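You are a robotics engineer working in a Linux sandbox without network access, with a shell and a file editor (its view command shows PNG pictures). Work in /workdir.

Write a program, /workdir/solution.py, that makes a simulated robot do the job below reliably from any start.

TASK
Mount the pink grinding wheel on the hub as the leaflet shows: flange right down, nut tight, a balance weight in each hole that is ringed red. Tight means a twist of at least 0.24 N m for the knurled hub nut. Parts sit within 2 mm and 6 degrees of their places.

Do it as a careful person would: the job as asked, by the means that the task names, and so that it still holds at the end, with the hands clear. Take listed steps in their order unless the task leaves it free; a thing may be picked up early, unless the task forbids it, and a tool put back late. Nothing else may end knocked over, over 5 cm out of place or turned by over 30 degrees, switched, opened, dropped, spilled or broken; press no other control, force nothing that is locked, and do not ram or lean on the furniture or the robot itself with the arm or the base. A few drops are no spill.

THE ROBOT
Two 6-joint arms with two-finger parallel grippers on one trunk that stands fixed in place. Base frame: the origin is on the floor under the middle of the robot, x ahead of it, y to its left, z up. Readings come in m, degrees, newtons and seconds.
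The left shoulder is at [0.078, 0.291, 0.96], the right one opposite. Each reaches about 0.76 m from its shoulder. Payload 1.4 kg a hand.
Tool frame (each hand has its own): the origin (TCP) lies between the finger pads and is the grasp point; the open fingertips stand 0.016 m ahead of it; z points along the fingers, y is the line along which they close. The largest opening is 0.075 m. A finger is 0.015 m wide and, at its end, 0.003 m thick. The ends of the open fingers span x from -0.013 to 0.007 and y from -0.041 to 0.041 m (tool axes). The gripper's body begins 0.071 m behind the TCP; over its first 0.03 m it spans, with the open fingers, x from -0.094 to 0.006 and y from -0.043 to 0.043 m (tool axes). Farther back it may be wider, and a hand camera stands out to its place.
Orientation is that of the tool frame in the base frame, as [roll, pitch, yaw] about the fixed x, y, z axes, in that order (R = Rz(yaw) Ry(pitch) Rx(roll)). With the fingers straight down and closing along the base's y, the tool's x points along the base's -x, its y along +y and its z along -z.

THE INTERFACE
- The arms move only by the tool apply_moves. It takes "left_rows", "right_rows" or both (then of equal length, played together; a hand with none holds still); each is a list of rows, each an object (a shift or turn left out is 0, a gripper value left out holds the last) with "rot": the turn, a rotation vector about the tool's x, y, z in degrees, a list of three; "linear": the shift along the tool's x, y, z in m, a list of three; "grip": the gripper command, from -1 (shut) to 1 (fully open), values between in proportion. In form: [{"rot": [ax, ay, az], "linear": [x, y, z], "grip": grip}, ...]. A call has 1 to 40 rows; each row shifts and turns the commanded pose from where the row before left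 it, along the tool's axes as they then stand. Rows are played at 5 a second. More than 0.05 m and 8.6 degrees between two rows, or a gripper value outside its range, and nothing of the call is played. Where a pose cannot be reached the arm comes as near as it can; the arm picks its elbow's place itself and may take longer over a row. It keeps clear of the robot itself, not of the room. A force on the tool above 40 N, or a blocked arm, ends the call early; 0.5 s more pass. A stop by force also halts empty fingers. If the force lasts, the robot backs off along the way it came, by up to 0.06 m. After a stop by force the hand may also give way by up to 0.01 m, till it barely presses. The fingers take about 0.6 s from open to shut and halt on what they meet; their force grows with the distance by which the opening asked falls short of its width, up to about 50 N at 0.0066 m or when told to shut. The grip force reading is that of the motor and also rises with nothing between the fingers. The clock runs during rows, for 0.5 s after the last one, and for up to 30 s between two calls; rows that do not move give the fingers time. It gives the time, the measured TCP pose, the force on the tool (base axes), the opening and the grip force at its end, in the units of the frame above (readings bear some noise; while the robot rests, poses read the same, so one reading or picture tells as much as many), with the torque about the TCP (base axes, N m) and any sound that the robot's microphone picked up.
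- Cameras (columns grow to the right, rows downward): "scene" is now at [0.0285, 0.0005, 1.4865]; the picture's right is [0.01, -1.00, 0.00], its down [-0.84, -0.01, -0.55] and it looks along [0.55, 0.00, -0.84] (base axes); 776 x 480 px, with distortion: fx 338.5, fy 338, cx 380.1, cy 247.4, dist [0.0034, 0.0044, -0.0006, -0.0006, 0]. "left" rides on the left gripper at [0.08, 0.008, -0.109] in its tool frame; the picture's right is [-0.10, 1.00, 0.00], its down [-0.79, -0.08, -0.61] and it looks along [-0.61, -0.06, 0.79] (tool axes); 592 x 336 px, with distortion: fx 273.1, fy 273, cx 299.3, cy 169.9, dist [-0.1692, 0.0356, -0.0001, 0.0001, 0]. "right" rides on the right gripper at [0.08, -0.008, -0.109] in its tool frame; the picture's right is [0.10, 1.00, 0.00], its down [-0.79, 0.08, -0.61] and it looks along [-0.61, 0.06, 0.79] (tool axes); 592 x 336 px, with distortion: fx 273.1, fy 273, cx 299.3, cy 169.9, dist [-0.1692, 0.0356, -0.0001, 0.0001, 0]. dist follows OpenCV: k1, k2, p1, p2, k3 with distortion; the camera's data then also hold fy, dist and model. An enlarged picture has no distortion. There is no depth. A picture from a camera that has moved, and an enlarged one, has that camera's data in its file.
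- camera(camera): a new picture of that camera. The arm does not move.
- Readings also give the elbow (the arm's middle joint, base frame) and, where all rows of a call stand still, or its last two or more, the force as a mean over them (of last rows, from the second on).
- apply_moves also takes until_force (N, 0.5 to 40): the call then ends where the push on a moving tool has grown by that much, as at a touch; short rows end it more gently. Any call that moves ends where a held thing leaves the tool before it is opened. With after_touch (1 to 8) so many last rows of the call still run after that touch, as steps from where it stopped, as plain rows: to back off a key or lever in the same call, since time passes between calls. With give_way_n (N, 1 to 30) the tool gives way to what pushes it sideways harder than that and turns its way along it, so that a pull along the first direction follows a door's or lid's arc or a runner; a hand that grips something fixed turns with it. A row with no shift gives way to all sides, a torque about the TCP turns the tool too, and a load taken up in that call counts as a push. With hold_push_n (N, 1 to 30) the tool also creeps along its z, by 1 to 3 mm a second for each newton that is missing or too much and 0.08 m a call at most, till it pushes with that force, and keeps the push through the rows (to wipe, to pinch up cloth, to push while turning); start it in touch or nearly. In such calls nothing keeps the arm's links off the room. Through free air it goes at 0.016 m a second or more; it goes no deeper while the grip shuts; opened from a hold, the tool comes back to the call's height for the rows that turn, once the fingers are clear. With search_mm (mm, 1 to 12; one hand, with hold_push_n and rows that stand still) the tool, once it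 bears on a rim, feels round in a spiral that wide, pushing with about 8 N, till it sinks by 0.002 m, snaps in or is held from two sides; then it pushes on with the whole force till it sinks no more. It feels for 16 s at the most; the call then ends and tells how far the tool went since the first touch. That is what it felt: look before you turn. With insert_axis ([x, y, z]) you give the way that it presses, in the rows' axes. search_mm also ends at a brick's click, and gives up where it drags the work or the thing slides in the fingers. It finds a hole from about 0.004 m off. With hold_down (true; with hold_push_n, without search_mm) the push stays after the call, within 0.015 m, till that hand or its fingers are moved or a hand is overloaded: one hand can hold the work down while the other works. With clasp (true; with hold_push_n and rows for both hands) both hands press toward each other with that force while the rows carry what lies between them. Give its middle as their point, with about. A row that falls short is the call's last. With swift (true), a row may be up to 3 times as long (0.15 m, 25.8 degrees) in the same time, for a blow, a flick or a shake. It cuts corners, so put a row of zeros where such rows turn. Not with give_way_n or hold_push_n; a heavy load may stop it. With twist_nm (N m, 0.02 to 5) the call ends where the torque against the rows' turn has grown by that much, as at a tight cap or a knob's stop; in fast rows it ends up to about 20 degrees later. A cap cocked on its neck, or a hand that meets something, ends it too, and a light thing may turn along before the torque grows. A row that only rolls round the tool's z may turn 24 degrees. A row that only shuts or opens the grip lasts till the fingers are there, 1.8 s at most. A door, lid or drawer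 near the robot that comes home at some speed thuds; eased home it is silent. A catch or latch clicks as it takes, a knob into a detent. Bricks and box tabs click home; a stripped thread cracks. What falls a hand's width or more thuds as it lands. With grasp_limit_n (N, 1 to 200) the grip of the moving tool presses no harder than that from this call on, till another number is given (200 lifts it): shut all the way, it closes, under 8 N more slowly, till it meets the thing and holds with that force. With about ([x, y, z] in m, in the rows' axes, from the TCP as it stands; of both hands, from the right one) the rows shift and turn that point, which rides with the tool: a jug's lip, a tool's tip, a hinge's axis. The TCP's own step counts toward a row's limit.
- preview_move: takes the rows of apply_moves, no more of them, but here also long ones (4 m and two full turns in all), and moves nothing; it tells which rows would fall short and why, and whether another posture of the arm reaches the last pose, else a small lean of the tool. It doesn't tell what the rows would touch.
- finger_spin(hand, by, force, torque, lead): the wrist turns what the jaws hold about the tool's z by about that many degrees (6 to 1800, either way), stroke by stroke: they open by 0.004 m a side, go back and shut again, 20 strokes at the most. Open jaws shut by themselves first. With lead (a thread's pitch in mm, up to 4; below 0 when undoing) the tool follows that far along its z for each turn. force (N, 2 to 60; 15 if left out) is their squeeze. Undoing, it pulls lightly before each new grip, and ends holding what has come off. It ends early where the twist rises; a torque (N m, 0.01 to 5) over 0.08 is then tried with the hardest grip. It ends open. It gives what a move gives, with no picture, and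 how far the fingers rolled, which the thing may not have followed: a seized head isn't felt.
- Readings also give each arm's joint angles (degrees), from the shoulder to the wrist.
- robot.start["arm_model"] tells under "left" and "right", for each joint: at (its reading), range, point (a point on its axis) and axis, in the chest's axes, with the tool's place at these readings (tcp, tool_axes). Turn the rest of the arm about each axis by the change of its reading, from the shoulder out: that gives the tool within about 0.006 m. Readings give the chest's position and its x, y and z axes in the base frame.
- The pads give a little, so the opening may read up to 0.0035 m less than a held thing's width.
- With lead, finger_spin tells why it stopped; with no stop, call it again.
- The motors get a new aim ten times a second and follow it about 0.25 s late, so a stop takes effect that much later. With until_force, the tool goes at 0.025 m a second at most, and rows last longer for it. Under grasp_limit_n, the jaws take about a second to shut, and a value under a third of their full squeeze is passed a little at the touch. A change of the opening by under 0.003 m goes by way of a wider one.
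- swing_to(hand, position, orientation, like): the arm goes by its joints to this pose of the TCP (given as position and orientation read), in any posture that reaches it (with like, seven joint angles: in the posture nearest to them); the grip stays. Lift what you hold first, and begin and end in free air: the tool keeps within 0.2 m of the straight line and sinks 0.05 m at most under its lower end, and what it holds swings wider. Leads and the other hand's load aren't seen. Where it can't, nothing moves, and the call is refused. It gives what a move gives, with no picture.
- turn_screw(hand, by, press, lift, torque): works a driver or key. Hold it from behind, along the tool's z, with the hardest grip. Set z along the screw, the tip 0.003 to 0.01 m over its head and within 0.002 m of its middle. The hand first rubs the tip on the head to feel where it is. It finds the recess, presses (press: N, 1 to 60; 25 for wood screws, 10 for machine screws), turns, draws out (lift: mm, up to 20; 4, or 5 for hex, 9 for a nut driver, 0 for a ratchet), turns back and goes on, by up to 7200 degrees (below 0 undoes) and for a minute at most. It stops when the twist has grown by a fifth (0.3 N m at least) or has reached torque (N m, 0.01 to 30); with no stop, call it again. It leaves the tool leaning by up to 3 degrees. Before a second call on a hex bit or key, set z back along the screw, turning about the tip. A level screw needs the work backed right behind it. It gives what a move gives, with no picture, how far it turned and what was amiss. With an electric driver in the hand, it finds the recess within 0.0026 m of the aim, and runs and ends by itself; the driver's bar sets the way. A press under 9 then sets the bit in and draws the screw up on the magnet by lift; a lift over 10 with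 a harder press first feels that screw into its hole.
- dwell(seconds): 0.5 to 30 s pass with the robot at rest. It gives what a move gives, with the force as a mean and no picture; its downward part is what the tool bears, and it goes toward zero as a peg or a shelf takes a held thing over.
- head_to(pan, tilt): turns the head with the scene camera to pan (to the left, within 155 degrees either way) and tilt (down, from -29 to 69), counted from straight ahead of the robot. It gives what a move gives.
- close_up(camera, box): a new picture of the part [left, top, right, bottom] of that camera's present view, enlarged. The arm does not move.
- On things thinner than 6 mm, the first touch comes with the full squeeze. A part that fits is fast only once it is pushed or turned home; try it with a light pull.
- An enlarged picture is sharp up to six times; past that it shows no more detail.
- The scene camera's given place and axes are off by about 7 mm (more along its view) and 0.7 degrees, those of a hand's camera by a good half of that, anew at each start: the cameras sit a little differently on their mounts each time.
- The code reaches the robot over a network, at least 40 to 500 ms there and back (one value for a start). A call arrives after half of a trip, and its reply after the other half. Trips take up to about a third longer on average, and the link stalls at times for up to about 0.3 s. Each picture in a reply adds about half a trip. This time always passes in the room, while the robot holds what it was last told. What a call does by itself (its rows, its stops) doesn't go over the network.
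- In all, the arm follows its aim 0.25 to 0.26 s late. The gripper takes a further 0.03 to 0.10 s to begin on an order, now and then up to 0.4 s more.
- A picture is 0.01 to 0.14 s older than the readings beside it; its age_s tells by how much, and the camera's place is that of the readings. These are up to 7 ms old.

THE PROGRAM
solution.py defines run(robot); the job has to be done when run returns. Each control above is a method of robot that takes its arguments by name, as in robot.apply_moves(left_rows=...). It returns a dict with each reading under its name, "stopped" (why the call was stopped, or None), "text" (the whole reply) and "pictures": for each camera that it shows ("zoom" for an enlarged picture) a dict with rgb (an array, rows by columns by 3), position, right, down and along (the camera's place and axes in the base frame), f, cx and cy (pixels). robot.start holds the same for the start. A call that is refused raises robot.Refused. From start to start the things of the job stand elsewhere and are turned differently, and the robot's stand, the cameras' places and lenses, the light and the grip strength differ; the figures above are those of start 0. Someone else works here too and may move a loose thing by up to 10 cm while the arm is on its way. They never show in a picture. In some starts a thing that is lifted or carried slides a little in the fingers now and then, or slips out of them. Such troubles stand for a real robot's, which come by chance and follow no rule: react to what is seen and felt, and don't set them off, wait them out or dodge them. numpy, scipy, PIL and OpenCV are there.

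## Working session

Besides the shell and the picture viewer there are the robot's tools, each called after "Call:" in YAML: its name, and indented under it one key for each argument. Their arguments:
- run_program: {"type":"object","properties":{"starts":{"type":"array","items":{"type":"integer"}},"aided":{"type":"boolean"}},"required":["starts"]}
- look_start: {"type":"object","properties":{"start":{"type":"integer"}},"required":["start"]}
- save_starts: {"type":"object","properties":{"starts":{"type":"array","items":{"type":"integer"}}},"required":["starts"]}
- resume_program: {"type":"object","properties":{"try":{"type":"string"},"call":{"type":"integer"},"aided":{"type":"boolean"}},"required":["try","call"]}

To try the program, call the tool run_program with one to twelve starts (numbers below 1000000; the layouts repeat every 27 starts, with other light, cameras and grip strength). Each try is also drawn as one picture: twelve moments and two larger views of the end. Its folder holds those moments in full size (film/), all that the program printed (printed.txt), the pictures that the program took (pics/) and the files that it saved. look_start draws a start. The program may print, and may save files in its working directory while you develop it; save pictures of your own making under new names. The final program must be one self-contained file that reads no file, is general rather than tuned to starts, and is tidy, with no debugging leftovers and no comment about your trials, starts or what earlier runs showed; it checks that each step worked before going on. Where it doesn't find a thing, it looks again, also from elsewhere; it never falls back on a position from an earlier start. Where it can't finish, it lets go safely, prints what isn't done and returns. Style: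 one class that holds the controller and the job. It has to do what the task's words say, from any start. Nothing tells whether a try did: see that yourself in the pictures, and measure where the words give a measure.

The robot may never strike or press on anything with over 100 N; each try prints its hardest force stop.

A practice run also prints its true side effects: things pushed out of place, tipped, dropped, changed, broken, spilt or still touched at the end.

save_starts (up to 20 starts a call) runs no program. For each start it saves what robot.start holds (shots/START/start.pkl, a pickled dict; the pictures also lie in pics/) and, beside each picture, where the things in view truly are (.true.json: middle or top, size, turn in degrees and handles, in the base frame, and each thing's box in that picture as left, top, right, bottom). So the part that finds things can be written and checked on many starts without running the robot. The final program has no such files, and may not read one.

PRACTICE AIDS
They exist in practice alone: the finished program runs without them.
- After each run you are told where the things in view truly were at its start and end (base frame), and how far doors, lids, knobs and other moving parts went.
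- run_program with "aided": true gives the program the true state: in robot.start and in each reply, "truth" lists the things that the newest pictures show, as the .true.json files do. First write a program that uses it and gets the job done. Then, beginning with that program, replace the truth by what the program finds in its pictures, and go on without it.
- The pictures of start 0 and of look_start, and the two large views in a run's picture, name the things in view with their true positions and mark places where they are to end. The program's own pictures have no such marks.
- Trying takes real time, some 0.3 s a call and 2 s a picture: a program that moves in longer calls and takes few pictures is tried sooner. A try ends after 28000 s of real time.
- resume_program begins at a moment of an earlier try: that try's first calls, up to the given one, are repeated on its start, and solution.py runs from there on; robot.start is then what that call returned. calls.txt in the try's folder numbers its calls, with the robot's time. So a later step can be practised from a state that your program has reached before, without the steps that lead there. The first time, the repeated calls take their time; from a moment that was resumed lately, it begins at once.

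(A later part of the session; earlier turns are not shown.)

```bash
cd /workdir; cat src/a_geom.py src/b_vision.py src/c_arm.py
```

```text
"""Mounts the grinding wheel, flange, nut and balance weights on the hub.

Parts are located by fitting their outlines to enlarged pictures. The scene camera
gives the common frame; each look with a hand camera tells how far that arm truly is
from its readings. Lengths are in metres, except in the shape tables (millimetres).
"""
from contextlib import suppress
from types import SimpleNamespace

import cv2
import numpy as np
from numpy.linalg import inv, norm
from scipy.optimize import least_squares
from scipy.spatial import ConvexHull
from scipy.spatial.transform import Rotation


# ---------------------------------------------------------------- frames

def shift(x=0.0, y=0.0, z=0.0):
    pose = np.eye(4)
    pose[:3, 3] = x, y, z
    return pose


def turn(axis, degrees):
    """Turn about 'x', 'y' or 'z'; an array of angles gives an array of poses."""
    angle = np.radians(degrees)
    i, j = {'x': (1, 2), 'y': (2, 0), 'z': (0, 1)}[axis]
    pose = np.tile(np.eye(4), np.shape(angle) + (1, 1))
    pose[..., i, i] = pose[..., j, j] = np.cos(angle)
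    pose[..., j, i], pose[..., i, j] = np.sin(angle), -np.sin(angle)
    return pose


def carry(pose, points):
    """Points given in a frame, as seen from that frame's parent."""
    if pose.ndim > 2:
        return points @ np.swapaxes(pose[..., :3, :3], -1, -2) + pose[..., None, :3, 3]
    return np.asarray(points) @ pose[:3, :3].T + pose[:3, 3]


def gap(start, end):
    """Shift and rotation vector (parent axes) that take one pose to another."""
    rotation = Rotation.from_matrix(end[:3, :3] @ start[:3, :3].T)
    return np.r_[end[:3, 3] - start[:3, 3], rotation.as_rotvec()]


def moved(pose, step):
    """The pose after a shift and a turn about its own origin, as given by gap."""
    result = shift(*(pose[:3, 3] + step[:3]))
    result[:3, :3] = Rotation.from_rotvec(step[3:]).as_matrix() @ pose[:3, :3]
    return result


def tilt(pose):
    return np.degrees(np.arccos(np.clip(pose[2, 2], -1, 1)))


def heading(pose):
    return np.degrees(np.arctan2(pose[1, 0] - pose[0, 1], pose[0, 0] + pose[1, 1]))


def upright(pose):
    return shift(*pose[:3, 3]) @ turn('z', heading(pose))


def belief(millimetres, degrees, axes=np.eye(4)):
    """Information matrix of a pose known to these spreads along the given axes."""
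    spread = np.r_[np.ones(3) * millimetres / 1000, np.radians(np.ones(3) * degrees)]
    basis = np.kron(np.eye(2), axes[:3, :3])
    return basis @ np.diag(spread ** -2.0) @ basis.T


# ---------------------------------------------------------------- shapes
# solids: (bore radius, [(radius, z), ...]) bodies of revolution
# rings:  (radius, z, x, y) circular edges
# sides:  (radius, z from, z to) cylinder walls, seen as two straight edges
# lines:  straight edges through the listed corners
# mark:   (x, z, degrees between the places where it may be) the red mark that shows the flat

def shape(solids=(), rings=(), sides=(), lines=(), mark=None):
    return dict(solids=list(solids), rings=[(*ring, 0, 0)[:4] for ring in rings],
                sides=list(sides), lines=list(lines), mark=mark)


def stacked(lower, upper, height):
    return shape(
        lower['solids'] + [(bore, [(r, z + height) for r, z in profile])
                           for bore, profile in upper['solids']],
        lower['rings'] + [(r, z + height, x, y) for r, z, x, y in upper['rings']],
        lower['sides'] + [(r, a + height, b + height) for r, a, b in upper['sides']])


FLANGE_HOLES = [(30.5 * np.cos(a), 30.5 * np.sin(a)) for a in np.radians(range(0, 360, 45))]
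SHAPES = dict(
    hub=shape(
        [(0, [(52, 0), (52, 10.5), (50.5, 12), (18, 12.01), (18, 53.99), (38, 54), (38, 62),
              (15.7, 62.01), (15.7, 75.2), (13.7, 77), (9.5, 77.01), (9.5, 99), (8, 99.01),
              (8, 116.3), (7, 117.3)])],
        [(52, 0), (52, 10.5), (18, 12.1), (38, 53.9), (38, 62), (15.7, 62.1), (15.7, 75.2),
         (7, 117.3), (4, 12.4, 40, 0)],
        [(52, 0, 10), (18, 12, 54), (38, 54, 62), (15.7, 62, 75), (8, 100, 116)],
        mark=(42, 12.4, 2)),
    wheel=shape(
        [(17, [(62.5, -8), (62.5, 8)])],
        [(r, side * z) for r, z in ((62.5, 8.01), (40.1, 8.05), (17.1, 8.05)) for side in (-1, 1)],
        [(62.5, -8, 8)]),
    flange=shape(
        [(10.3, [(38, 0.6), (38, 9.4), (37.4, 10), (16.5, 10.01), (16.5, 21.4), (15.9, 22)])],
        [(38, 0.6), (38, 9.45), (16.5, 10.4), (15.9, 22.05)]
        + [(3.4, 10.1, x, y) for x, y in FLANGE_HOLES],
        [(38, 0.6, 9.4), (16.5, 10.4, 21.4)],
        mark=(13, 22, 45)),
    nut=shape(
        [(8.4, [(11.6, 0), (11.6, 4.99), (14.9, 5), (15.7, 5.7), (15.7, 15.1), (14.9, 16)])],
        [(8.56, -0.05), (11.7, 0.5), (15.8, 5.7), (15.8, 15.1), (15, 16.05), (8.56, 16.05)],
        [(15.9, 5.7, 15.1)]),
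    weight=shape(
        [(0, [(2.45, 0), (2.45, 6.99), (5.5, 7), (6, 7.65), (6, 21.9), (5, 22.9)])],
        [(2.5, 0.55), (6, 7.65), (6, 21.9), (5, 22.93)],
        [(2.5, 0.5, 7), (6, 7.6, 22)]),
)
FINGER_SLANT = [(-9.4, 14), (-17.8, 5), (-24.5, -5), (-34, -20), (-44.3, -35)]    # x, z
FINGER_BACK = [(3.2, 14), (5.1, 4), (6.6, -6), (13.7, -25), (24.2, -50)]    # thickness, z
FINGER_END = 16.5


def finger_shape(opening):
    lines, half = [], opening * 500
    for side in (-1, 1):
        lines += [[(x, side * half, z) for x, z in FINGER_SLANT],
                  [(4, side * (half + t), z) for t, z in FINGER_BACK],
                  [(4, side * (half + t), FINGER_END) for t in (0.3, 1.1, 2)]]
    return shape(lines=lines)


# ---------------------------------------------------------------- pictures
# A view is a picture's dict with 'pose' (right, down, along, position) added.

RED, BLUE, YELLOW, WOOD = (1, -2, 1), (-1, 0, 1), (-1, 3, -2), (-1, 3.5, -2)    # see tint


def as_view(picture, frame=np.eye(4)):
    pose = np.eye(4)
    pose[:3] = np.transpose([picture[key] for key in ('right', 'down', 'along', 'position')])
    return dict(picture, pose=inv(frame) @ pose)


def project(view, points):
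    local = (points - view['pose'][:3, 3]) @ view['pose'][:3, :3]
    flat = local[..., :2] / np.maximum(local[..., 2:], 0.01)
    k1, k2 = view.get('dist', (0, 0))[:2]
    r2 = (flat ** 2).sum(-1, keepdims=True)
    return flat * (1 + k1 * r2 + k2 * r2 ** 2) * view['f'] + (view['cx'], view['cy'])


def on_level(view, pixels, height):
    """Where the rays through pixels of an undistorted view meet a level plane."""
    flat = (np.asarray(pixels, float) - (view['cx'], view['cy'])) / view['f']
    rays = np.concatenate([flat, np.ones_like(flat[..., :1])], -1) @ view['pose'][:3, :3].T
    return view['pose'][:3, 3] + rays * (height - view['pose'][2, 3]) / rays[..., 2:]


def sample(image, pixels):
    grid = pixels.reshape(len(pixels), -1, 2).astype(np.float32)
    values = cv2.remap(image, grid[..., 0], grid[..., 1], cv2.INTER_LINEAR,
                       borderMode=cv2.BORDER_REPLICATE)
    return values.reshape(pixels.shape[:-1] + image.shape[2:])


def visible(view, points, bodies):
    """Which points neither the fingers nor any (shape, pose) of bodies hide."""
    rays = view['pose'][:3, 3] - points
    rays /= norm(rays, axis=1, keepdims=True)
    probes = points[:, None] + rays[:, None] * np.geomspace(0.0005, 0.13, 44)[:, None]
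    hidden = np.zeros(len(points), bool)
    for body, pose in bodies:
        local = carry(inv(pose), probes) * 1000
        radius = np.hypot(local[..., 0], local[..., 1])
        for bore, profile in body['solids']:
            outer, heights = np.transpose(profile)
            inside = radius < np.interp(local[..., 2], heights, outer, 0, 0) - 0.03
            hidden |= (inside & (radius >= bore)).any(1)
    if 'fingers' in view:
        hidden |= sample(view['fingers'], project(view, points)) > 0
    return ~hidden


def outline(view, body, pose, others=()):
    """Points on a shape's visible edges, their pixels and the edges' normals there."""
    eye = carry(inv(pose), view['pose'][:3, 3]) * 1000
    density = view['f'] / norm(eye) / 5
    points, tangents, lines = [], [], list(body['lines'])
    for r, z, x, y in body['rings']:
        a = np.linspace(0, 2 * np.pi, int(np.clip(2 * np.pi * r * density, 10, 140)), False)
        points.append(np.c_[x + r * np.cos(a), y + r * np.sin(a), z + 0 * a])
        tangents.append(np.c_[-np.sin(a), np.cos(a), 0 * a])
    for r, low, high in body['sides']:
        for side in (-1, 1):
            a = np.arctan2(eye[1], eye[0]) + side * np.arccos(r / max(r, norm(eye[:2])))
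            lines.append([(r * np.cos(a), r * np.sin(a), z) for z in (low, high)])
    for corners in map(np.array, lines):
        for a, b in zip(corners, corners[1:]):
            count = int(np.clip(norm(b - a) * density, 2, 30))
            points.append(np.linspace(a, b, count + 2)[1:-1])
            tangents.append(np.tile((b - a) / norm(b - a), (count, 1)))
    points = carry(pose, np.vstack(points) / 1000)
    shown = visible(view, points, [(body, pose), *others])
    points, tangents = points[shown], np.vstack(tangents)[shown] @ pose[:3, :3].T
    pixels = project(view, points)
    normals = (project(view, points + 1e-5 * tangents) - pixels)[:, ::-1] * (1, -1)
    return points, pixels, normals / (norm(normals, axis=1, keepdims=True) + 1e-12)


def toned(rgb):
    return cv2.GaussianBlur(16 * np.sqrt(rgb.astype(np.float32) + 8), (0, 0), 0.7)


def edge_offsets(view, pixels, normals, reach):
    """Distance along each normal to the likeliest edge, and that edge's weight."""
    if 'toned' not in view:
        view['toned'] = toned(view['rgb'])
    steps = np.arange(-reach - 1, reach + 1.1, 0.5)
    across = pixels[:, None] + normals[:, None] * steps[:, None]
    along = (normals[:, ::-1] * (1, -1))[:, None]
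    colour = sum(sample(view['toned'], across + along * d) for d in (-2, 0, 2)) / 3
    slope = norm(colour[:, 2:] - colour[:, :-2], axis=2)
    before, here, after, steps = slope[:, :-2], slope[:, 1:-1], slope[:, 2:], steps[2:-2]
    peaks = (here > before) & (here >= after) & (here > 2.5)
    best = (peaks * np.sqrt(here) * np.exp(-(steps / reach) ** 2)).argmax(1)
    at = np.arange(len(pixels)), best
    fine = 0.25 * (before - after)[at] / np.minimum((before + after - 2 * here)[at], -1e-6)
    return np.where(peaks[at], steps[best] + fine, 0), peaks[at] * np.minimum(here[at] / 10, 1)


def edge_equations(view, body, pose, others, reach):
    points, pixels, normals = outline(view, body, pose, others)
    height, width = view['rgb'].shape[:2]
    inside = ((pixels > 2) & (pixels < (width - 3, height - 3))).all(1)
    points, pixels, normals = points[inside], pixels[inside], normals[inside]
    if not len(points):
        return np.zeros((0, 6)), np.zeros(0), np.zeros(0)
    pull = np.stack([((project(view, points + step) - pixels) * normals).sum(1) * 1e6
                     for step in np.eye(3) * 1e-6], 1)
    return (np.c_[pull, np.cross(points - pose[:3, 3], pull)],
            *edge_offsets(view, pixels, normals, reach))


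def refine(views, body, pose, expected, prior, others=(), reaches=(9, 7, 5, 4, 3, 2.5, 2.5)):
    """Fits a shape to the edges near it: pose, share of matched edge, information."""
    for reach in reaches:
        parts = [edge_equations(view, body, pose, others, reach) for view in views]
        rows, offsets, weights = map(np.concatenate, zip(*parts))
        step = np.zeros(6)
        for spread in reach * np.array([0.5, 0.5, 0.25, 0.25, 0.25]):
            trust = weights / (1 + ((offsets - rows @ step) / spread) ** 2) ** 2 / spread
            information = rows.T @ (rows * trust[:, None])
            step = np.linalg.solve(information + prior,
                                   rows.T @ (trust * offsets) + prior @ gap(pose, expected))
        pose = moved(pose, step)
    matched = np.sqrt(weights) @ (np.abs(offsets - rows @ step) < 0.9)
    return pose, matched / (len(weights) + 10), information


def edge_maps(view):
    """At half size, how clearly an edge faces each of twelve directions."""
    if 'edges' not in view:
        image = toned(cv2.resize(view['rgb'], None, fx=0.5, fy=0.5, interpolation=cv2.INTER_AREA))
        dx, dy = cv2.Sobel(image, -1, 1, 0) / 8, cv2.Sobel(image, -1, 0, 1) / 8
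        power = (dx ** 2 + dy ** 2).sum(2) + 1e-6
        shares = [((dx * np.cos(a) + dy * np.sin(a)) ** 2).sum(2) / power
                  for a in np.arange(12, dtype=np.float32) * np.float32(np.pi / 12)]
        view['edges'] = [cv2.GaussianBlur(share ** 4 * power / (power + 12), (0, 0), 1)
                         for share in shares]
    return view['edges']


def slide(view, body, pose, span, others=()):
    """Best matches of a shape shifted across and along the view by up to span."""
    eye, axes = view['pose'][:3, 3], view['pose'][:3, :3]
    depth = (pose[:3, 3] - eye) @ axes[:, 2]
    half = int(np.clip(span * view['f'] / depth / 2, 2, 110))
    maps = [np.pad(edges, half, constant_values=0.15) for edges in edge_maps(view)]
    size, found = np.array(view['edges'][0].shape[::-1]), []
    count = min(int(span / depth / 0.03), 4)
    for scale in 1 + 0.03 * np.arange(-count, count + 1):
        trial = shift(*(pose[:3, 3] - eye) * (scale - 1)) @ pose
        points, pixels, normals = outline(view, body, trial, others)
        cells = np.round(pixels / 2 - 0.25).astype(int)
        inside = ((cells >= 0) & (cells < size)).all(1)
        if inside.sum() < 8:
            continue
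        bins = np.round(np.arctan2(normals[:, 1], normals[:, 0]) / np.pi * 12).astype(int) % 12
        score = sum(maps[k][v:v + 2 * half + 1, u:u + 2 * half + 1]
                    for (u, v), k in zip(cells[inside], bins[inside])) / inside.sum()
        v, u = np.unravel_index(score.argmax(), score.shape)
        metres = 2 * (points[inside].mean(0) - eye) @ axes[:, 2] / view['f']
        found.append((score.max(), shift(*axes[:, :2] @ (u - half, v - half) * metres) @ trial))
    return found


def locate(views, body, guesses, span, prior, others=()):
    """Searches around each guess, then refines the best matches; as refine."""
    found = [(score, pose, guess) for guess in guesses
             for score, pose in slide(views[0], body, guess, span, others)]
    found = sorted(found, key=lambda match: -match[0])[:3] or [(0, guesses[0], guesses[0])]
    return max((refine(views, body, pose, guess, prior, others) for _, pose, guess in found),
               key=lambda fit: fit[1])


def tint(view, mix, blur=1.0):
    """A mix of the logarithms of red, green and blue, counted from the picture's median."""
    smooth = cv2.GaussianBlur(view['rgb'].astype(np.float32), (0, 0), blur)
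    values = np.log(smooth + 10) @ np.float32(mix)
    return values - np.median(values)


def patch(view, pixels):
    """Mask of the convex patch around pixels."""
    mask = np.zeros(view['rgb'].shape[:2], np.uint8)
    cv2.fillConvexPoly(mask, cv2.convexHull(np.int32(pixels)), 1)
    return cv2.dilate(mask, np.ones((7, 7), np.uint8)) > 0


def spots(values, size, count):
    """Pixels of the strongest blobs of about that radius."""
    score = cv2.GaussianBlur(values, (0, 0), size / 2) - cv2.GaussianBlur(values, (0, 0), size * 1.5)
    for _ in range(count):
        _, strength, _, pixel = cv2.minMaxLoc(score)
        if strength > 0.04:
            yield pixel
        cv2.circle(score, pixel, int(2 * size), 0, -1)


def regions(mask, least):
    """Outlines of a mask's regions that are wider than least (holes filled), largest first."""
    def outlines(image):
        return cv2.findContours(image, cv2.RETR_EXTERNAL, cv2.CHAIN_APPROX_NONE)[0]

    filled = cv2.fillPoly(np.uint8(mask), outlines(np.uint8(mask)), 1)
    wide = cv2.morphologyEx(filled, cv2.MORPH_OPEN, np.ones((least, least)))
    return [line[:, 0] for line in sorted(outlines(wide), key=cv2.contourArea, reverse=True)]


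def redness(view, pose, points):
    """Mean redness over each group of points, given in millimetres in a part's frame."""
    return sample(tint(view, RED), project(view, carry(pose, np.array(points) / 1000))).mean(-1)


def face_mark(view, body, pose, degrees=None):
    """The pose turned about its axis so that the shape's red mark lies on the one seen."""
    x, z, pitch = body['mark']
    spins = turn('z', np.arange(0, 360, degrees or pitch))
    marks = carry(spins, [(x + d, 0, z) for d in (-1, 0, 1)])
    return pose @ spins[redness(view, pose, marks).argmax()]

# ---------------------------------------------------------------- arm geometry
# Joints, in degrees: swing, shoulder, elbow, wrist pitch, wrist yaw, roll.

LOWEST = np.array([-140, -88, 30, -88, -88, -118])
HIGHEST = np.array([140, 118, 175, 88, 88, 118])
SHOULDER, UPPER_ARM, FOREARM, CRANK, WRIST = 0.02, 0.264, 0.245, 0.06, 0.074
HAND = shift(0.044, 0, 0.1663)
FOREARM_POINTS = np.linspace((0, 0, 0), (0, 0, -0.12), 4)    # within 4.5 cm of these
RAISE = np.array([0, -5, 1, 0, 0, 0])    # lifts the hand by about 4 cm
PEDESTAL = (-4.85, 0, 5, 0.86)    # the robot's own base plate, as a post: x, y, radius, top
BACKLASH = np.array([0.17, 0, 0, 0, 0.1, 0.07])    # the motors' play to either side
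SOFTNESS = np.array([0.72, 0.72, 0.72, 5.7, 5.7, 5.7])    # degrees for a newton metre
ROUGHNESS = np.array([0.05, 0.13, 0.16, 0.04, 0.04, 0.5])    # scatter of the smallest steps


def forearm_end(arm, joints):
    return (shift(*arm.base) @ turn('z', joints[..., 0]) @ shift(SHOULDER)
            @ turn('y', joints[..., 1]) @ shift(z=UPPER_ARM)
            @ turn('y', joints[..., 2]) @ shift(-CRANK, 0, FOREARM))


def forward(arm, joints):
    return (forearm_end(arm, joints) @ turn('y', joints[..., 3]) @ shift(z=WRIST)
            @ turn('x', joints[..., 4]) @ turn('z', joints[..., 5]) @ HAND)


def inverse(arm, pose):
    """Joint angles for tool poses; not a number where a pose is too far away."""
    x, y, z = np.moveaxis((pose @ inv(HAND))[..., :3, 3] - arm.base, -1, 0)
    swing = np.arctan2(y, x)
    local = turn('z', -np.degrees(swing)) @ pose
    pitch = (np.arctan2(local[..., 0, 2], local[..., 2, 2]) + 0.5) % (2 * np.pi) - 0.5
    out, up = np.hypot(x, y) - SHOULDER - WRIST * np.sin(pitch), z - WRIST * np.cos(pitch)
    link = np.hypot(FOREARM, CRANK)
    with np.errstate(invalid='ignore'):
        bend = np.arccos((out ** 2 + up ** 2 - UPPER_ARM ** 2 - link ** 2) / (2 * UPPER_ARM * link))
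    shoulder = np.arctan2(out, up) - np.arctan2(np.sin(bend), UPPER_ARM / link + np.cos(bend))
    elbow = bend + np.arctan2(CRANK, FOREARM)
    return np.degrees(np.stack([swing, shoulder, elbow, pitch - shoulder - elbow,
                                -np.arcsin(np.clip(local[..., 1, 2], -1, 1)),
                                np.arctan2(local[..., 1, 0], local[..., 1, 1])], -1))


def margin(joints):
    """Degrees to the nearest joint limit."""
    return np.nan_to_num(np.minimum(joints - LOWEST, HIGHEST - joints).min(-1), nan=-90)


def pedestal_gap(arm, joints):
    """How far the forearm's end is from where the robot's guard for its own base stops it."""
    beyond = forearm_end(arm, joints)[..., [0, 2], 3] - (0.15, 0.845)
    return norm(np.maximum(beyond, 0), axis=-1) - 0.06


def jacobian(arm, joints, point=np.eye(4)):
    """How a frame riding on the tool shifts and turns for a degree of each joint."""
    poses = forward(arm, joints + np.vstack([np.zeros(6), np.eye(6) * 0.01])) @ point
    return np.transpose([gap(poses[0], pose) * 100 for pose in poses[1:]])


def leaning(azimuth, lean):
    """Tool pointing down, its fingertips swung by lean towards azimuth."""
    return turn('z', azimuth) @ turn('y', 180 - lean)


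def finger_sections(opening):
    """Corners of cuts across both fingers, from tip to root, in the tool frame."""
    return np.array([[[(x, side * (opening * 500 + t), z) for x in (slant, 5) for t in (0, thick)]
                      for z, slant, thick in ((16.5, -8, 3), (4, -18, 5), (-6, -25, 6.6),
                                              (-25, -37, 14), (-50, -54, 25), (-71, -70, 25))]
                     for side in (-1, 1)]) / 1000


def hand_pieces(opening):
    """Convex pieces of the fingers, then the gripper's body, the wrist and the camera."""
    boxes = [((-94, -44, 6), (-45, 0, 45), (-71, -105)),
             ((-80, -44, -8), (-38, 38), (-135, -170, -205))]
    camera = [(x, y, z) for x, z in ((103, -124), (90, -104), (45, -115), (45, -135), (85, -138))
              for y in (-21, 21)]
    return ([np.vstack(cuts) for finger in finger_sections(opening)
             for cuts in zip(finger, finger[1:])]
            + [np.stack(np.meshgrid(*box), -1).reshape(-1, 3) / 1000 for box in boxes]
            + [np.array(camera) / 1000])


def hand_points(opening):
    """Points on the hand and on the line of sight from its camera to the fingertips."""
    sight = np.linspace((0.008, 0, 0), (0.06, 0, -0.08), 9)
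    return np.unique(np.vstack([*hand_pieces(opening), sight]), axis=0)


def hand_distance(points, opening):
    """Roughly how far points, given in the tool frame, lie outside the hand."""
    faces = [np.unique(ConvexHull(piece).equations.round(5), axis=0) for piece in hand_pieces(opening)]
    return np.min([(points @ face[:, :3].T + face[:, 3]).max(-1) for face in faces], 0)


def part_points(body):
    """Points on the outside of a shape."""
    return np.array([(r * np.cos(a), r * np.sin(a), z) for _, profile in body['solids']
                     for r, z in profile for a in np.radians(range(0, 360, 30))]) / 1000


def posts_of(body, pose):
    """Upright posts (x, y, radius, top) that cover a shape."""
    if abs(pose[2, 2]) > 0.95:
        return [(*pose[:2, 3], r / 1000, pose[2, 3] + pose[2, 2] * z / 1000)
                for r, z in dict(body['solids'][0][1]).items()]
    return [(x, y, 0.004, z) for x, y, z in carry(pose, part_points(body)) if z >= pose[2, 3]]


def clearance(points, posts, slack=0):
    """Least distance from each set of points to the posts; below zero inside one."""
    least = np.full(points.shape[:-2], 0.05)
    low, high = points.reshape(-1, 3).min(0) - 0.1, points.reshape(-1, 3).max(0) + 0.1
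    xs, ys, zs = np.moveaxis(points, -1, 0).astype(np.float32, order='C')
    for x, y, radius, top in np.float32(posts):
        if low[0] - radius < x < high[0] + radius and low[2] < top:
            aside = np.sqrt((xs - x) ** 2 + (ys - y) ** 2) - radius
            least = np.minimum(least, (np.maximum(aside, zs - top) - np.float32(slack)).min(-1))
    return least
```

```bash
cd /workdir; cat src/d_class.py
```

```text
# ---------------------------------------------------------------- the job

PARTS = ('wheel', 'flange', 'nut', 'first weight', 'second weight')
# Colour, radius and height of the blob that betrays a part, and how far off its axis that lies.
CUES = dict(hub=(BLUE, 0.05, 0.02, 0.05), wheel=(BLUE, 0.035, 0.074, 0.05),
            flange=(RED, 0.006, 0.01, 0.04), nut=(BLUE, 0.015, 0.012, 0.015),
            weight=(YELLOW, 0.007, 0.015, 0.012))
CRADLE = shape([(0, [(70, -74), (70, -30)])])    # from the middle of the wheel standing in it
BENCH_HEIGHT = 0.75    # where the search for the hub begins
MATCHED = 0.45    # least share of a shape's edges that counts as seeing it


# By part: the height of its origin above the bench when mounted, the width that is gripped,
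# and the openings that go round it and that let go of it.
SEATS = dict(wheel=0.07, flange=0.078, nut=0.1, weight=0.081)
WEIGHTS = dict(wheel=4.2, flange=4.1, nut=0.6, weight=0.2)
WIDTHS = dict(wheel=0.016, flange=0.033, nut=0.031, weight=0.012)
OPENINGS = dict(wheel=0.044, flange=0.06, nut=0.048, weight=0.034)
RELEASES = dict(wheel=0.044, flange=0.046, nut=0.044, weight=0.02)
# The rims that a part passes on its way down: how far above its seat it meets each,
# how far towards the flat it keeps there, and how well it has to be lined up (millimetres).
RIMS = dict(wheel=[(55.3, 0, 2), (15.5, 0, 0.6)], flange=[(39.3, 1.2, 0.8), (21, 0.3, 0.6)],
            nut=[(17.3, 0, 0.5)], weight=[(7, 0, 0.45)])
PAST = 2.3    # below a rim, where its chamfer ends
# Heights above the seat: where the hand aims, where it may let go, and where a part counts as on.
DEPTHS = dict(wheel=(6, 10, 4), flange=(-4, 2, 2.3), nut=(5, 10.5, 12), weight=(-3, 4, 2.5))
TWIST = 0.38    # newton metres, safely above the 0.24 that count as tight
MOST_TURNS = 12
MOST_TRIES = 8    # for each part


def kind(name):
    return name.split()[-1]


def grasps(name, lying=False):
    """Tool poses in a part's frame, by turn about the part and by lean; the cost of each lean."""
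    turns = turn('z', np.arange(0, 360, 2.5 if name == 'wheel' else 7.5)[:, None])
    if name == 'wheel':
        leans = np.arange(-45, 46, 7.5)
        rim = (turns @ shift(-0.044) @ turn('z', leans) @ turn('y', 90) @ turn('z', 90)
               @ shift(0.002, 0, -0.0165))
        return np.vstack([rim, turn('x', 180) @ rim]), (leans / 40) ** 2
    leans = np.arange(-50, 101, 5.0)
    cos, sin = np.cos(np.radians(leans)), np.abs(np.sin(np.radians(leans)))
    # The fingertips' corners keep above the part's foot, and off the bench under a lying part.
    heights = dict(flange=12, nut=3.5, weight=10.5 - lying)[kind(name)] + 6.5 * cos + 7 * sin
    backs = lying * np.sign(leans) * (4.5 - 6.5 * sin - 7 * np.abs(cos))
    pads = [shift(back / 1000, 0, height / 1000) for back, height in zip(backs, heights)]
    blind = np.exp((leans - 50) / 2) * (name != 'flange')    # the camera sinks to the holes' level
    return turns @ pads @ leaning(0, leans) @ shift(0.002, 0, -0.01), ((leans - 15) / 20) ** 2 + blind


class WheelMounter:
    """Controller and job. A step that fails raises RuntimeError and is tried afresh."""

    def __init__(self, robot):
        self.robot = robot
        self.arms = [self.describe(name) for name in ('left', 'right')]
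        self.note(robot.start)
        for arm in self.arms:
            arm.command = inverse(arm, arm.reading)
            arm.lens = as_view(robot.start['pictures'][arm.name], arm.reading)
        self.scene = as_view(robot.start['pictures']['scene'])
        self.shapes = {name: SHAPES[kind(name)] for name in ('hub', *PARTS)}
        self.poses = {}
        self.mounted = []
        self.ringed = []
        self.threaded = self.tight = False    # the nut
        self.jams = dict(wheel=0, flange=0)
        self.bench = BENCH_HEIGHT
        self.cradle = []
        self.clutter = []

    def describe(self, name):
        start = self.robot.start
        points = np.add(start['arm_model'][name]['point'], start['chest position'])
        return SimpleNamespace(
            name=name, base=np.r_[points[0, :2], points[1, 2]],
            zero=np.zeros(6), stand=np.eye(4), sightings=[],    # true pose against readings
            offset=np.eye(4),    # stand, as corrected by the latest look
            bias=np.zeros(6), friction=np.array([0.45, 1.3, 0.9, 1.4, 1.2, 1.05]),    # in degrees
            doubt=np.tile(np.eye(2) * 0.1, (6, 1, 1)),    # covariance of bias and friction
            kick=np.zeros((2, 6)),    # learnt extra for a tap, backwards and forwards
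            engaged=False,    # whether the fingers have gone round a part and not yet backed out
            origin=None,    # offset, hold and the part's pose when it was picked up
            held=None, hold=np.eye(4))    # the part in the hand, and its pose in the tool frame

    # ------------------------------------------------------------ moving

    def note(self, reply):
        self.state = reply
        for arm in self.arms:
            arm.reading = shift(*reply[arm.name + '_position'])
            angles = reply[arm.name + '_orientation']
            arm.reading[:3, :3] = Rotation.from_euler('xyz', angles, degrees=True).as_matrix()

    @staticmethod
    def joints(arm):
        motors = inverse(arm, arm.reading)
        return motors - BACKLASH * np.tanh((arm.command - motors) / 0.15)

    def opening(self, arm):
        return self.state[arm.name + '_grip_width']

    def tool(self, arm, joints=None):
        """Where the tool truly is, now or at the given joint readings."""
        return arm.offset @ forward(arm, (self.joints(arm) if joints is None else joints) + arm.zero)

    def joints_for(self, arm, pose):
        return inverse(arm, inv(arm.offset) @ pose) - arm.zero

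    @staticmethod
    def sag(arm, joints, push=0):
        """How far the command has to lie off the joints to hold them there, pushing down so hard."""
        load = (WEIGHTS[kind(arm.held)] if arm.held else 0) - push
        return arm.bias + load * np.degrees(jacobian(arm, joints, arm.hold)[2]) * SOFTNESS

    @staticmethod
    def lag(arm, joints):
        """How far friction keeps moving joints behind; the shoulder's grows with the reach."""
        return arm.friction * (1, max(50 + joints[1], 40) / 80, 1, 1, 1, 1)

    def nearest_joints(self, arm, pose):
        """Joint angles for a pose; at the arm's limits, its position counts before its turn."""
        def misfit(joints):
            return np.r_[gap(self.tool(arm, joints) @ arm.hold, goal) * (50, 50, 50, 1, 1, 0.5),
                         100 * min(pedestal_gap(arm, joints) - 0.012, 0)]

        sag, spare = self.sag(arm, self.joints(arm)), arm.friction + 1
        low, high = LOWEST - sag + spare, HIGHEST - sag - spare
        exact, goal = self.joints_for(arm, pose), pose @ arm.hold
        start = np.clip(self.joints(arm) if np.isnan(exact).any() else exact, low, high)
        return least_squares(misfit, start, bounds=(low, high)).x

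    def play(self, arm, commands, **options):
        """Sends one row for each of the commanded joint angles; gives why it stopped, if it did."""
        commands = np.vstack([arm.command, commands])
        # A call that ends far from its command counts as blocked, so friction bears part of a load.
        commands[-1, 1:4] += max(-self.sag(arm, commands[-1])[1:4].sum() - 8, 0) / 3
        commands[1:] = np.clip(commands[1:], LOWEST + 0.5, HIGHEST - 0.5)
        poses = forward(arm, commands)
        steps = [gap(np.eye(4), inv(a) @ b) for a, b in zip(poses, poses[1:])]
        rows = [dict(linear=step[:3].tolist(), rot=np.degrees(step[3:]).tolist()) for step in steps]
        if any(norm(row['linear']) > 0.049 or norm(row['rot']) > 8.5 for row in rows):
            options['swift'] = True
        for first in range(0, len(rows), 40):
            options[arm.name + '_rows'] = rows[first:first + 40]
            self.note(self.robot.apply_moves(**options))
            stopped = self.state['stopped'] or 'out of reach' in self.state['text'] and 'out of reach'
            if stopped:
                break
        arm.command = commands[-1]
        lost = arm.held and self.opening(arm) < 0.004 and self.unload(arm)
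        if stopped:
            self.take_command(arm)
        if lost:
            raise RuntimeError(f'the {lost} slipped out of the fingers')
        return stopped

    def take_command(self, arm):
        """After a stop, makes the commanded pose a known one again."""
        joints = self.joints(arm)
        arm.command = np.clip(joints + self.sag(arm, joints), LOWEST + 0.5, HIGHEST - 0.5)
        pose = forward(arm, arm.command)
        angles = Rotation.from_matrix(pose[:3, :3]).as_euler('xyz', degrees=True)
        with suppress(self.robot.Refused):
            self.note(self.robot.swing_to(hand=arm.name, position=pose[:3, 3].tolist(),
                                          orientation=angles.tolist(),
                                          like=self.state[arm.name + '_joint angles']))

    @staticmethod
    def pace(arm, commands, speed):
        """Rows that run the command through the given joint angles at an even pace."""
        commands = np.vstack([arm.command, commands])
        fine = np.vstack([np.linspace(a, b, 12) for a, b in zip(commands, commands[1:])])
        poses = forward(arm, fine)
        steps = np.array([gap(a, b) for a, b in zip(poses, poses[1:])])
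        way = np.maximum(norm(steps[:, :3], axis=1) / 0.035, norm(steps[:, 3:], axis=1) / 0.13)
        way = np.r_[0, np.cumsum(np.maximum(way, np.abs(np.diff(fine, axis=0)).max(1) / 9))]
        marks = np.linspace(0, way[-1], int(way[-1] / speed) + 3)[1:]
        return list(np.transpose([np.interp(marks, way, joint) for joint in fine.T]))

    def lead(self, arm, path):
        """Commands that keep ahead of a path by what friction holds back, and the last ways."""
        commands, ways = [], np.zeros(6)
        for a, b in zip(path, path[1:]):
            ways = np.where(np.abs(b - a) > 0.1, np.sign(b - a), ways)
            commands += [at + self.sag(arm, at) + self.lag(arm, at) * ways for at in (a, b)]
        return commands, ways

    def follow(self, arm, path, speed=1.0):
        """Takes the joints along a path through free air and leaves them at ease."""
        path = np.vstack([self.joints(arm), path])
        for share in (1, 0.4):
            commands, ways = self.lead(arm, path)
            rows = self.pace(arm, commands, speed * share)
            stopped = self.play(arm, rows + [rows[-1], rows[-1], path[-1] + self.sag(arm, path[-1])])
            if not stopped or np.abs(path[-1] - self.joints(arm)).max() < 3:
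                return self.learn(arm, path, ways, rows[-1])
            distances = norm(path - self.joints(arm), axis=1)
            leg = (distances[:-1] + distances[1:] - norm(np.diff(path, axis=0), axis=1)).argmin()
            path = np.vstack([self.joints(arm), path[leg + 1:]])
        raise RuntimeError(f'the {arm.name} arm was {stopped}')

    def learn(self, arm, path, ways, command):
        """Updates bias and friction from how far the joints stayed behind at the end of a path."""
        joints = self.joints(arm)
        lag = self.lag(arm, joints) * ways
        change = min(0.01 + 0.001 * np.ptp(path, axis=0).sum(), 0.08)
        arm.doubt += np.diag([1 if arm.held else 0.2, 0.1]) * change
        surprises = np.clip(command - joints - self.sag(arm, joints) - lag, -1, 1)
        for j in np.flatnonzero(ways):
            row, surprise = np.array([1, lag[j] / arm.friction[j]]), surprises[j]
            if ((joints[j] - path[:, j]) * ways[j]).max() < 0.3:    # it never broke loose
                surprise = ways[j] * max(surprise * ways[j] - 0.3, 0)
            gain = arm.doubt[j] @ row / (row @ arm.doubt[j] @ row + 0.2)
            arm.bias[j] = np.clip(arm.bias[j] + gain[0] * surprise, -2, 2)
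            arm.friction[j] = np.clip(arm.friction[j] + gain[1] * surprise, 0.2, 2.5)
            arm.doubt[j] -= np.outer(gain, row @ arm.doubt[j])

    def tap(self, arm, step):
        """Moves stuck joints by a fraction of a degree with one short pulse of the command."""
        before, ways = self.joints(arm), np.sign(step)
        side = np.int32(step > 0), np.arange(6)
        rest = before + self.sag(arm, before)
        pulse = ways * (1.4 * self.lag(arm, before) + arm.kick[side]) + 2.2 * step
        parts = [pulse * group for group in np.repeat(np.eye(2), 3, 1)]    # the wrist goes last
        self.play(arm, [rest] + [rest + on * part for part in parts if part.any() for on in (1, 0, 0)],
                  swift=True)
        missed = (step - self.joints(arm) + before) * ways
        stuck = missed > 0.8 * np.abs(step)
        arm.kick[side] = np.clip(arm.kick[side] + np.clip(1.2 * missed + 0.15 * stuck, -0.4, 0.4),
                                 -1, 2.5)

    def settle(self, arm, goal, across, upward=1.5, angle=2.0, look=None):
        """Brings the held part, or else the tool, within these millimetres and degrees of goal."""
        scale = np.diag(1 / np.r_[np.array([across, across, upward]) / 1000, np.radians([angle] * 3)])
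        if arm.held:    # what counts is where a dip will take it
            scale[:2, 2] = self.dip_step(arm, 1000 / across)[1][:2]
        for count in range(20):
            if look:
                look()
            joints, weighting = self.joints(arm), scale / max(1, count / 10)
            error = weighting @ gap(self.tool(arm) @ arm.hold, goal)
            slopes = weighting @ jacobian(arm, joints + arm.zero, arm.hold)
            step = self.easiest_step(slopes, error, joints + self.sag(arm, joints), arm.friction)
            if np.abs(error).max() < 1 or not step.any():
                break
            if np.abs(step).max() > 1.2:
                self.follow(arm, joints + step * (np.abs(step) > 0.4), 0.4)
            else:
                self.tap(arm, step)
        if np.abs(error[:3]).max() > 4:
            raise RuntimeError(f'the {arm.name} hand does not get into place')

    @staticmethod
    def easiest_step(slopes, error, joints, lag):
        """The joint step that cancels an error with the fewest and the finest joints."""
        options = []
        for used in np.ndindex(*[2] * 6):
            part = slopes * used
            step = np.linalg.solve(part.T @ part + np.eye(6) * 0.05, part.T @ error)
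            scatter = norm(part, axis=0) * (ROUGHNESS + 0.15 * np.minimum(np.abs(step), 1))
            command = joints + step + np.sign(step) * (lag + 0.5)
            if not ((command > HIGHEST) & (step > 0) | (command < LOWEST) & (step < 0)).any():
                left = np.abs(error - part @ step)
                options.append((np.hypot(norm(left), norm(scatter)) + 4 * max(left.max() - 1, 0), step))
        return min(options, key=lambda option: option[0])[1]

    def line(self, arm, pose):
        """Joint angles along the straight line from the tool to a pose."""
        start = self.tool(arm)
        step = gap(start, pose)
        shares = np.linspace(0, 1, int(norm(step[:3]) / 0.04) + 2)[1:]
        return [self.nearest_joints(arm, moved(start, step * share)) for share in shares]

    def straight(self, arm, pose):
        self.follow(arm, self.line(arm, pose), 0.4)

    def dip_step(self, arm, depth):
        """The shoulder's turn that lowers the held part by depth, and the shift that it gives."""
        slope = jacobian(arm, self.joints(arm) + arm.zero, arm.hold)[:3, 1]
        return -depth / slope[2], -depth * slope / slope[2]

    def dip(self, arm, depth):
        """Lowers or lifts by the shoulder alone, so that friction keeps the other joints put."""
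        joints, command = self.joints(arm), arm.command.copy()
        command[1] = (joints + self.sag(arm, joints) + np.sign(depth) * self.lag(arm, joints))[1]
        command[1] += self.dip_step(arm, depth)[0]
        self.play(arm, self.pace(arm, command, 0.1) + [command])

    def work_in(self, arm, goal, push=0):
        """Presses the held part towards a pose, wiggling the joints so that nothing sticks."""
        start, end = self.joints(arm), self.nearest_joints(arm, goal @ inv(arm.hold))
        rows = np.arange(1, 31)[:, None]
        wiggle = np.sin(2 * np.pi * (rows / (5, 1, 7.5, 6, 6, 5) + (0, 0.25, 0, 0, 0.25, 0.25)))
        fading = np.clip(np.minimum(rows, 30 - rows) / 4, 0, 1)
        self.play(arm, start + (end - start) * np.minimum(rows / 18, 1) + self.sag(arm, end, push)
                  + 1.3 * self.lag(arm, end) * wiggle * fading)

    def ease(self, arm):
        """Takes all push off the arm where it stands."""
        joints = self.joints(arm)
        self.play(arm, self.pace(arm, joints + self.sag(arm, joints), 0.3))

    def room(self, arm, joints, opening, without, doubt=0):
        """How far the arm and its load stay from all things but one, at each set of joint angles.

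        With doubt, points count as that much closer for each metre from the fingers' ends.
        """
        def slack(points):
            return doubt * np.clip(norm(points, axis=-1) - 0.04, 0, 0.08)

        tools, hand = self.tool(arm, joints), hand_points(opening)
        if arm.held:
            hand = np.vstack([hand, carry(arm.hold, part_points(self.shapes[arm.held]))])
        posts, spikes = [(0, 0, 9, self.bench), PEDESTAL, *self.clutter], []
        for name in self.poses.keys() - {without}:
            posts += posts_of(self.shapes[name], self.poses[name])
            if name not in ('wheel', 'flange'):    # slim enough to get between the hand's points
                spikes += list(carry(self.poses[name], part_points(self.shapes[name])[-24::4]))
        spikes = carry(inv(tools), np.reshape(spikes, (-1, 3)))
        forearm = carry(arm.offset @ forearm_end(arm, joints + arm.zero), FOREARM_POINTS)
        return np.min([clearance(carry(tools, hand), posts, slack(hand)),
                       clearance(forearm, posts, 0.045),
                       (hand_distance(spikes, opening) - slack(spikes)).min(-1, initial=1)], 0)

    def travel(self, arm, goal):
        """Goes to joint angles by the lowest way that keeps hand and load clear of things."""
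        start, raises = self.joints(arm), np.array(list(np.ndindex(6, 6)))
        paths = np.array([[start, start + RAISE * a, goal + RAISE * b, goal] for a, b in raises])
        fine = np.hstack([np.linspace(paths[:, i], paths[:, i + 1], count, axis=1)
                          for i, count in enumerate((5, 30, 5))])
        room = self.room(arm, fine, self.opening(arm), arm.held)
        wanted = np.minimum(room[0, 0] + 0.001 * norm(fine - start, axis=2),
                            room[0, -1] + 0.001 * norm(fine - goal, axis=2))
        best = (1000 * (np.minimum(wanted, 0.04) - room).max(1) + raises.sum(1)).argmin()
        self.follow(arm, paths[best][[False, *(raises[best] > 0), True]], 0.7 if arm.held else 1)

    def park(self, arm):
        aside = np.array([np.sign(arm.base[1]) * 50, -5, 85, 80, 0, 0])
        if np.abs(self.joints(arm) - aside).max() > 8:
            self.travel(arm, aside)
        arm.offset = arm.stand

    def grip(self, arm, opening, force=200):
        """Sets the opening; at zero the fingers shut with at most that force."""
        rows = [dict(grip=min(opening / 0.0375 - 1, 1)), {}]
        self.note(self.robot.apply_moves(**{arm.name + '_rows': rows}, grasp_limit_n=force))
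```

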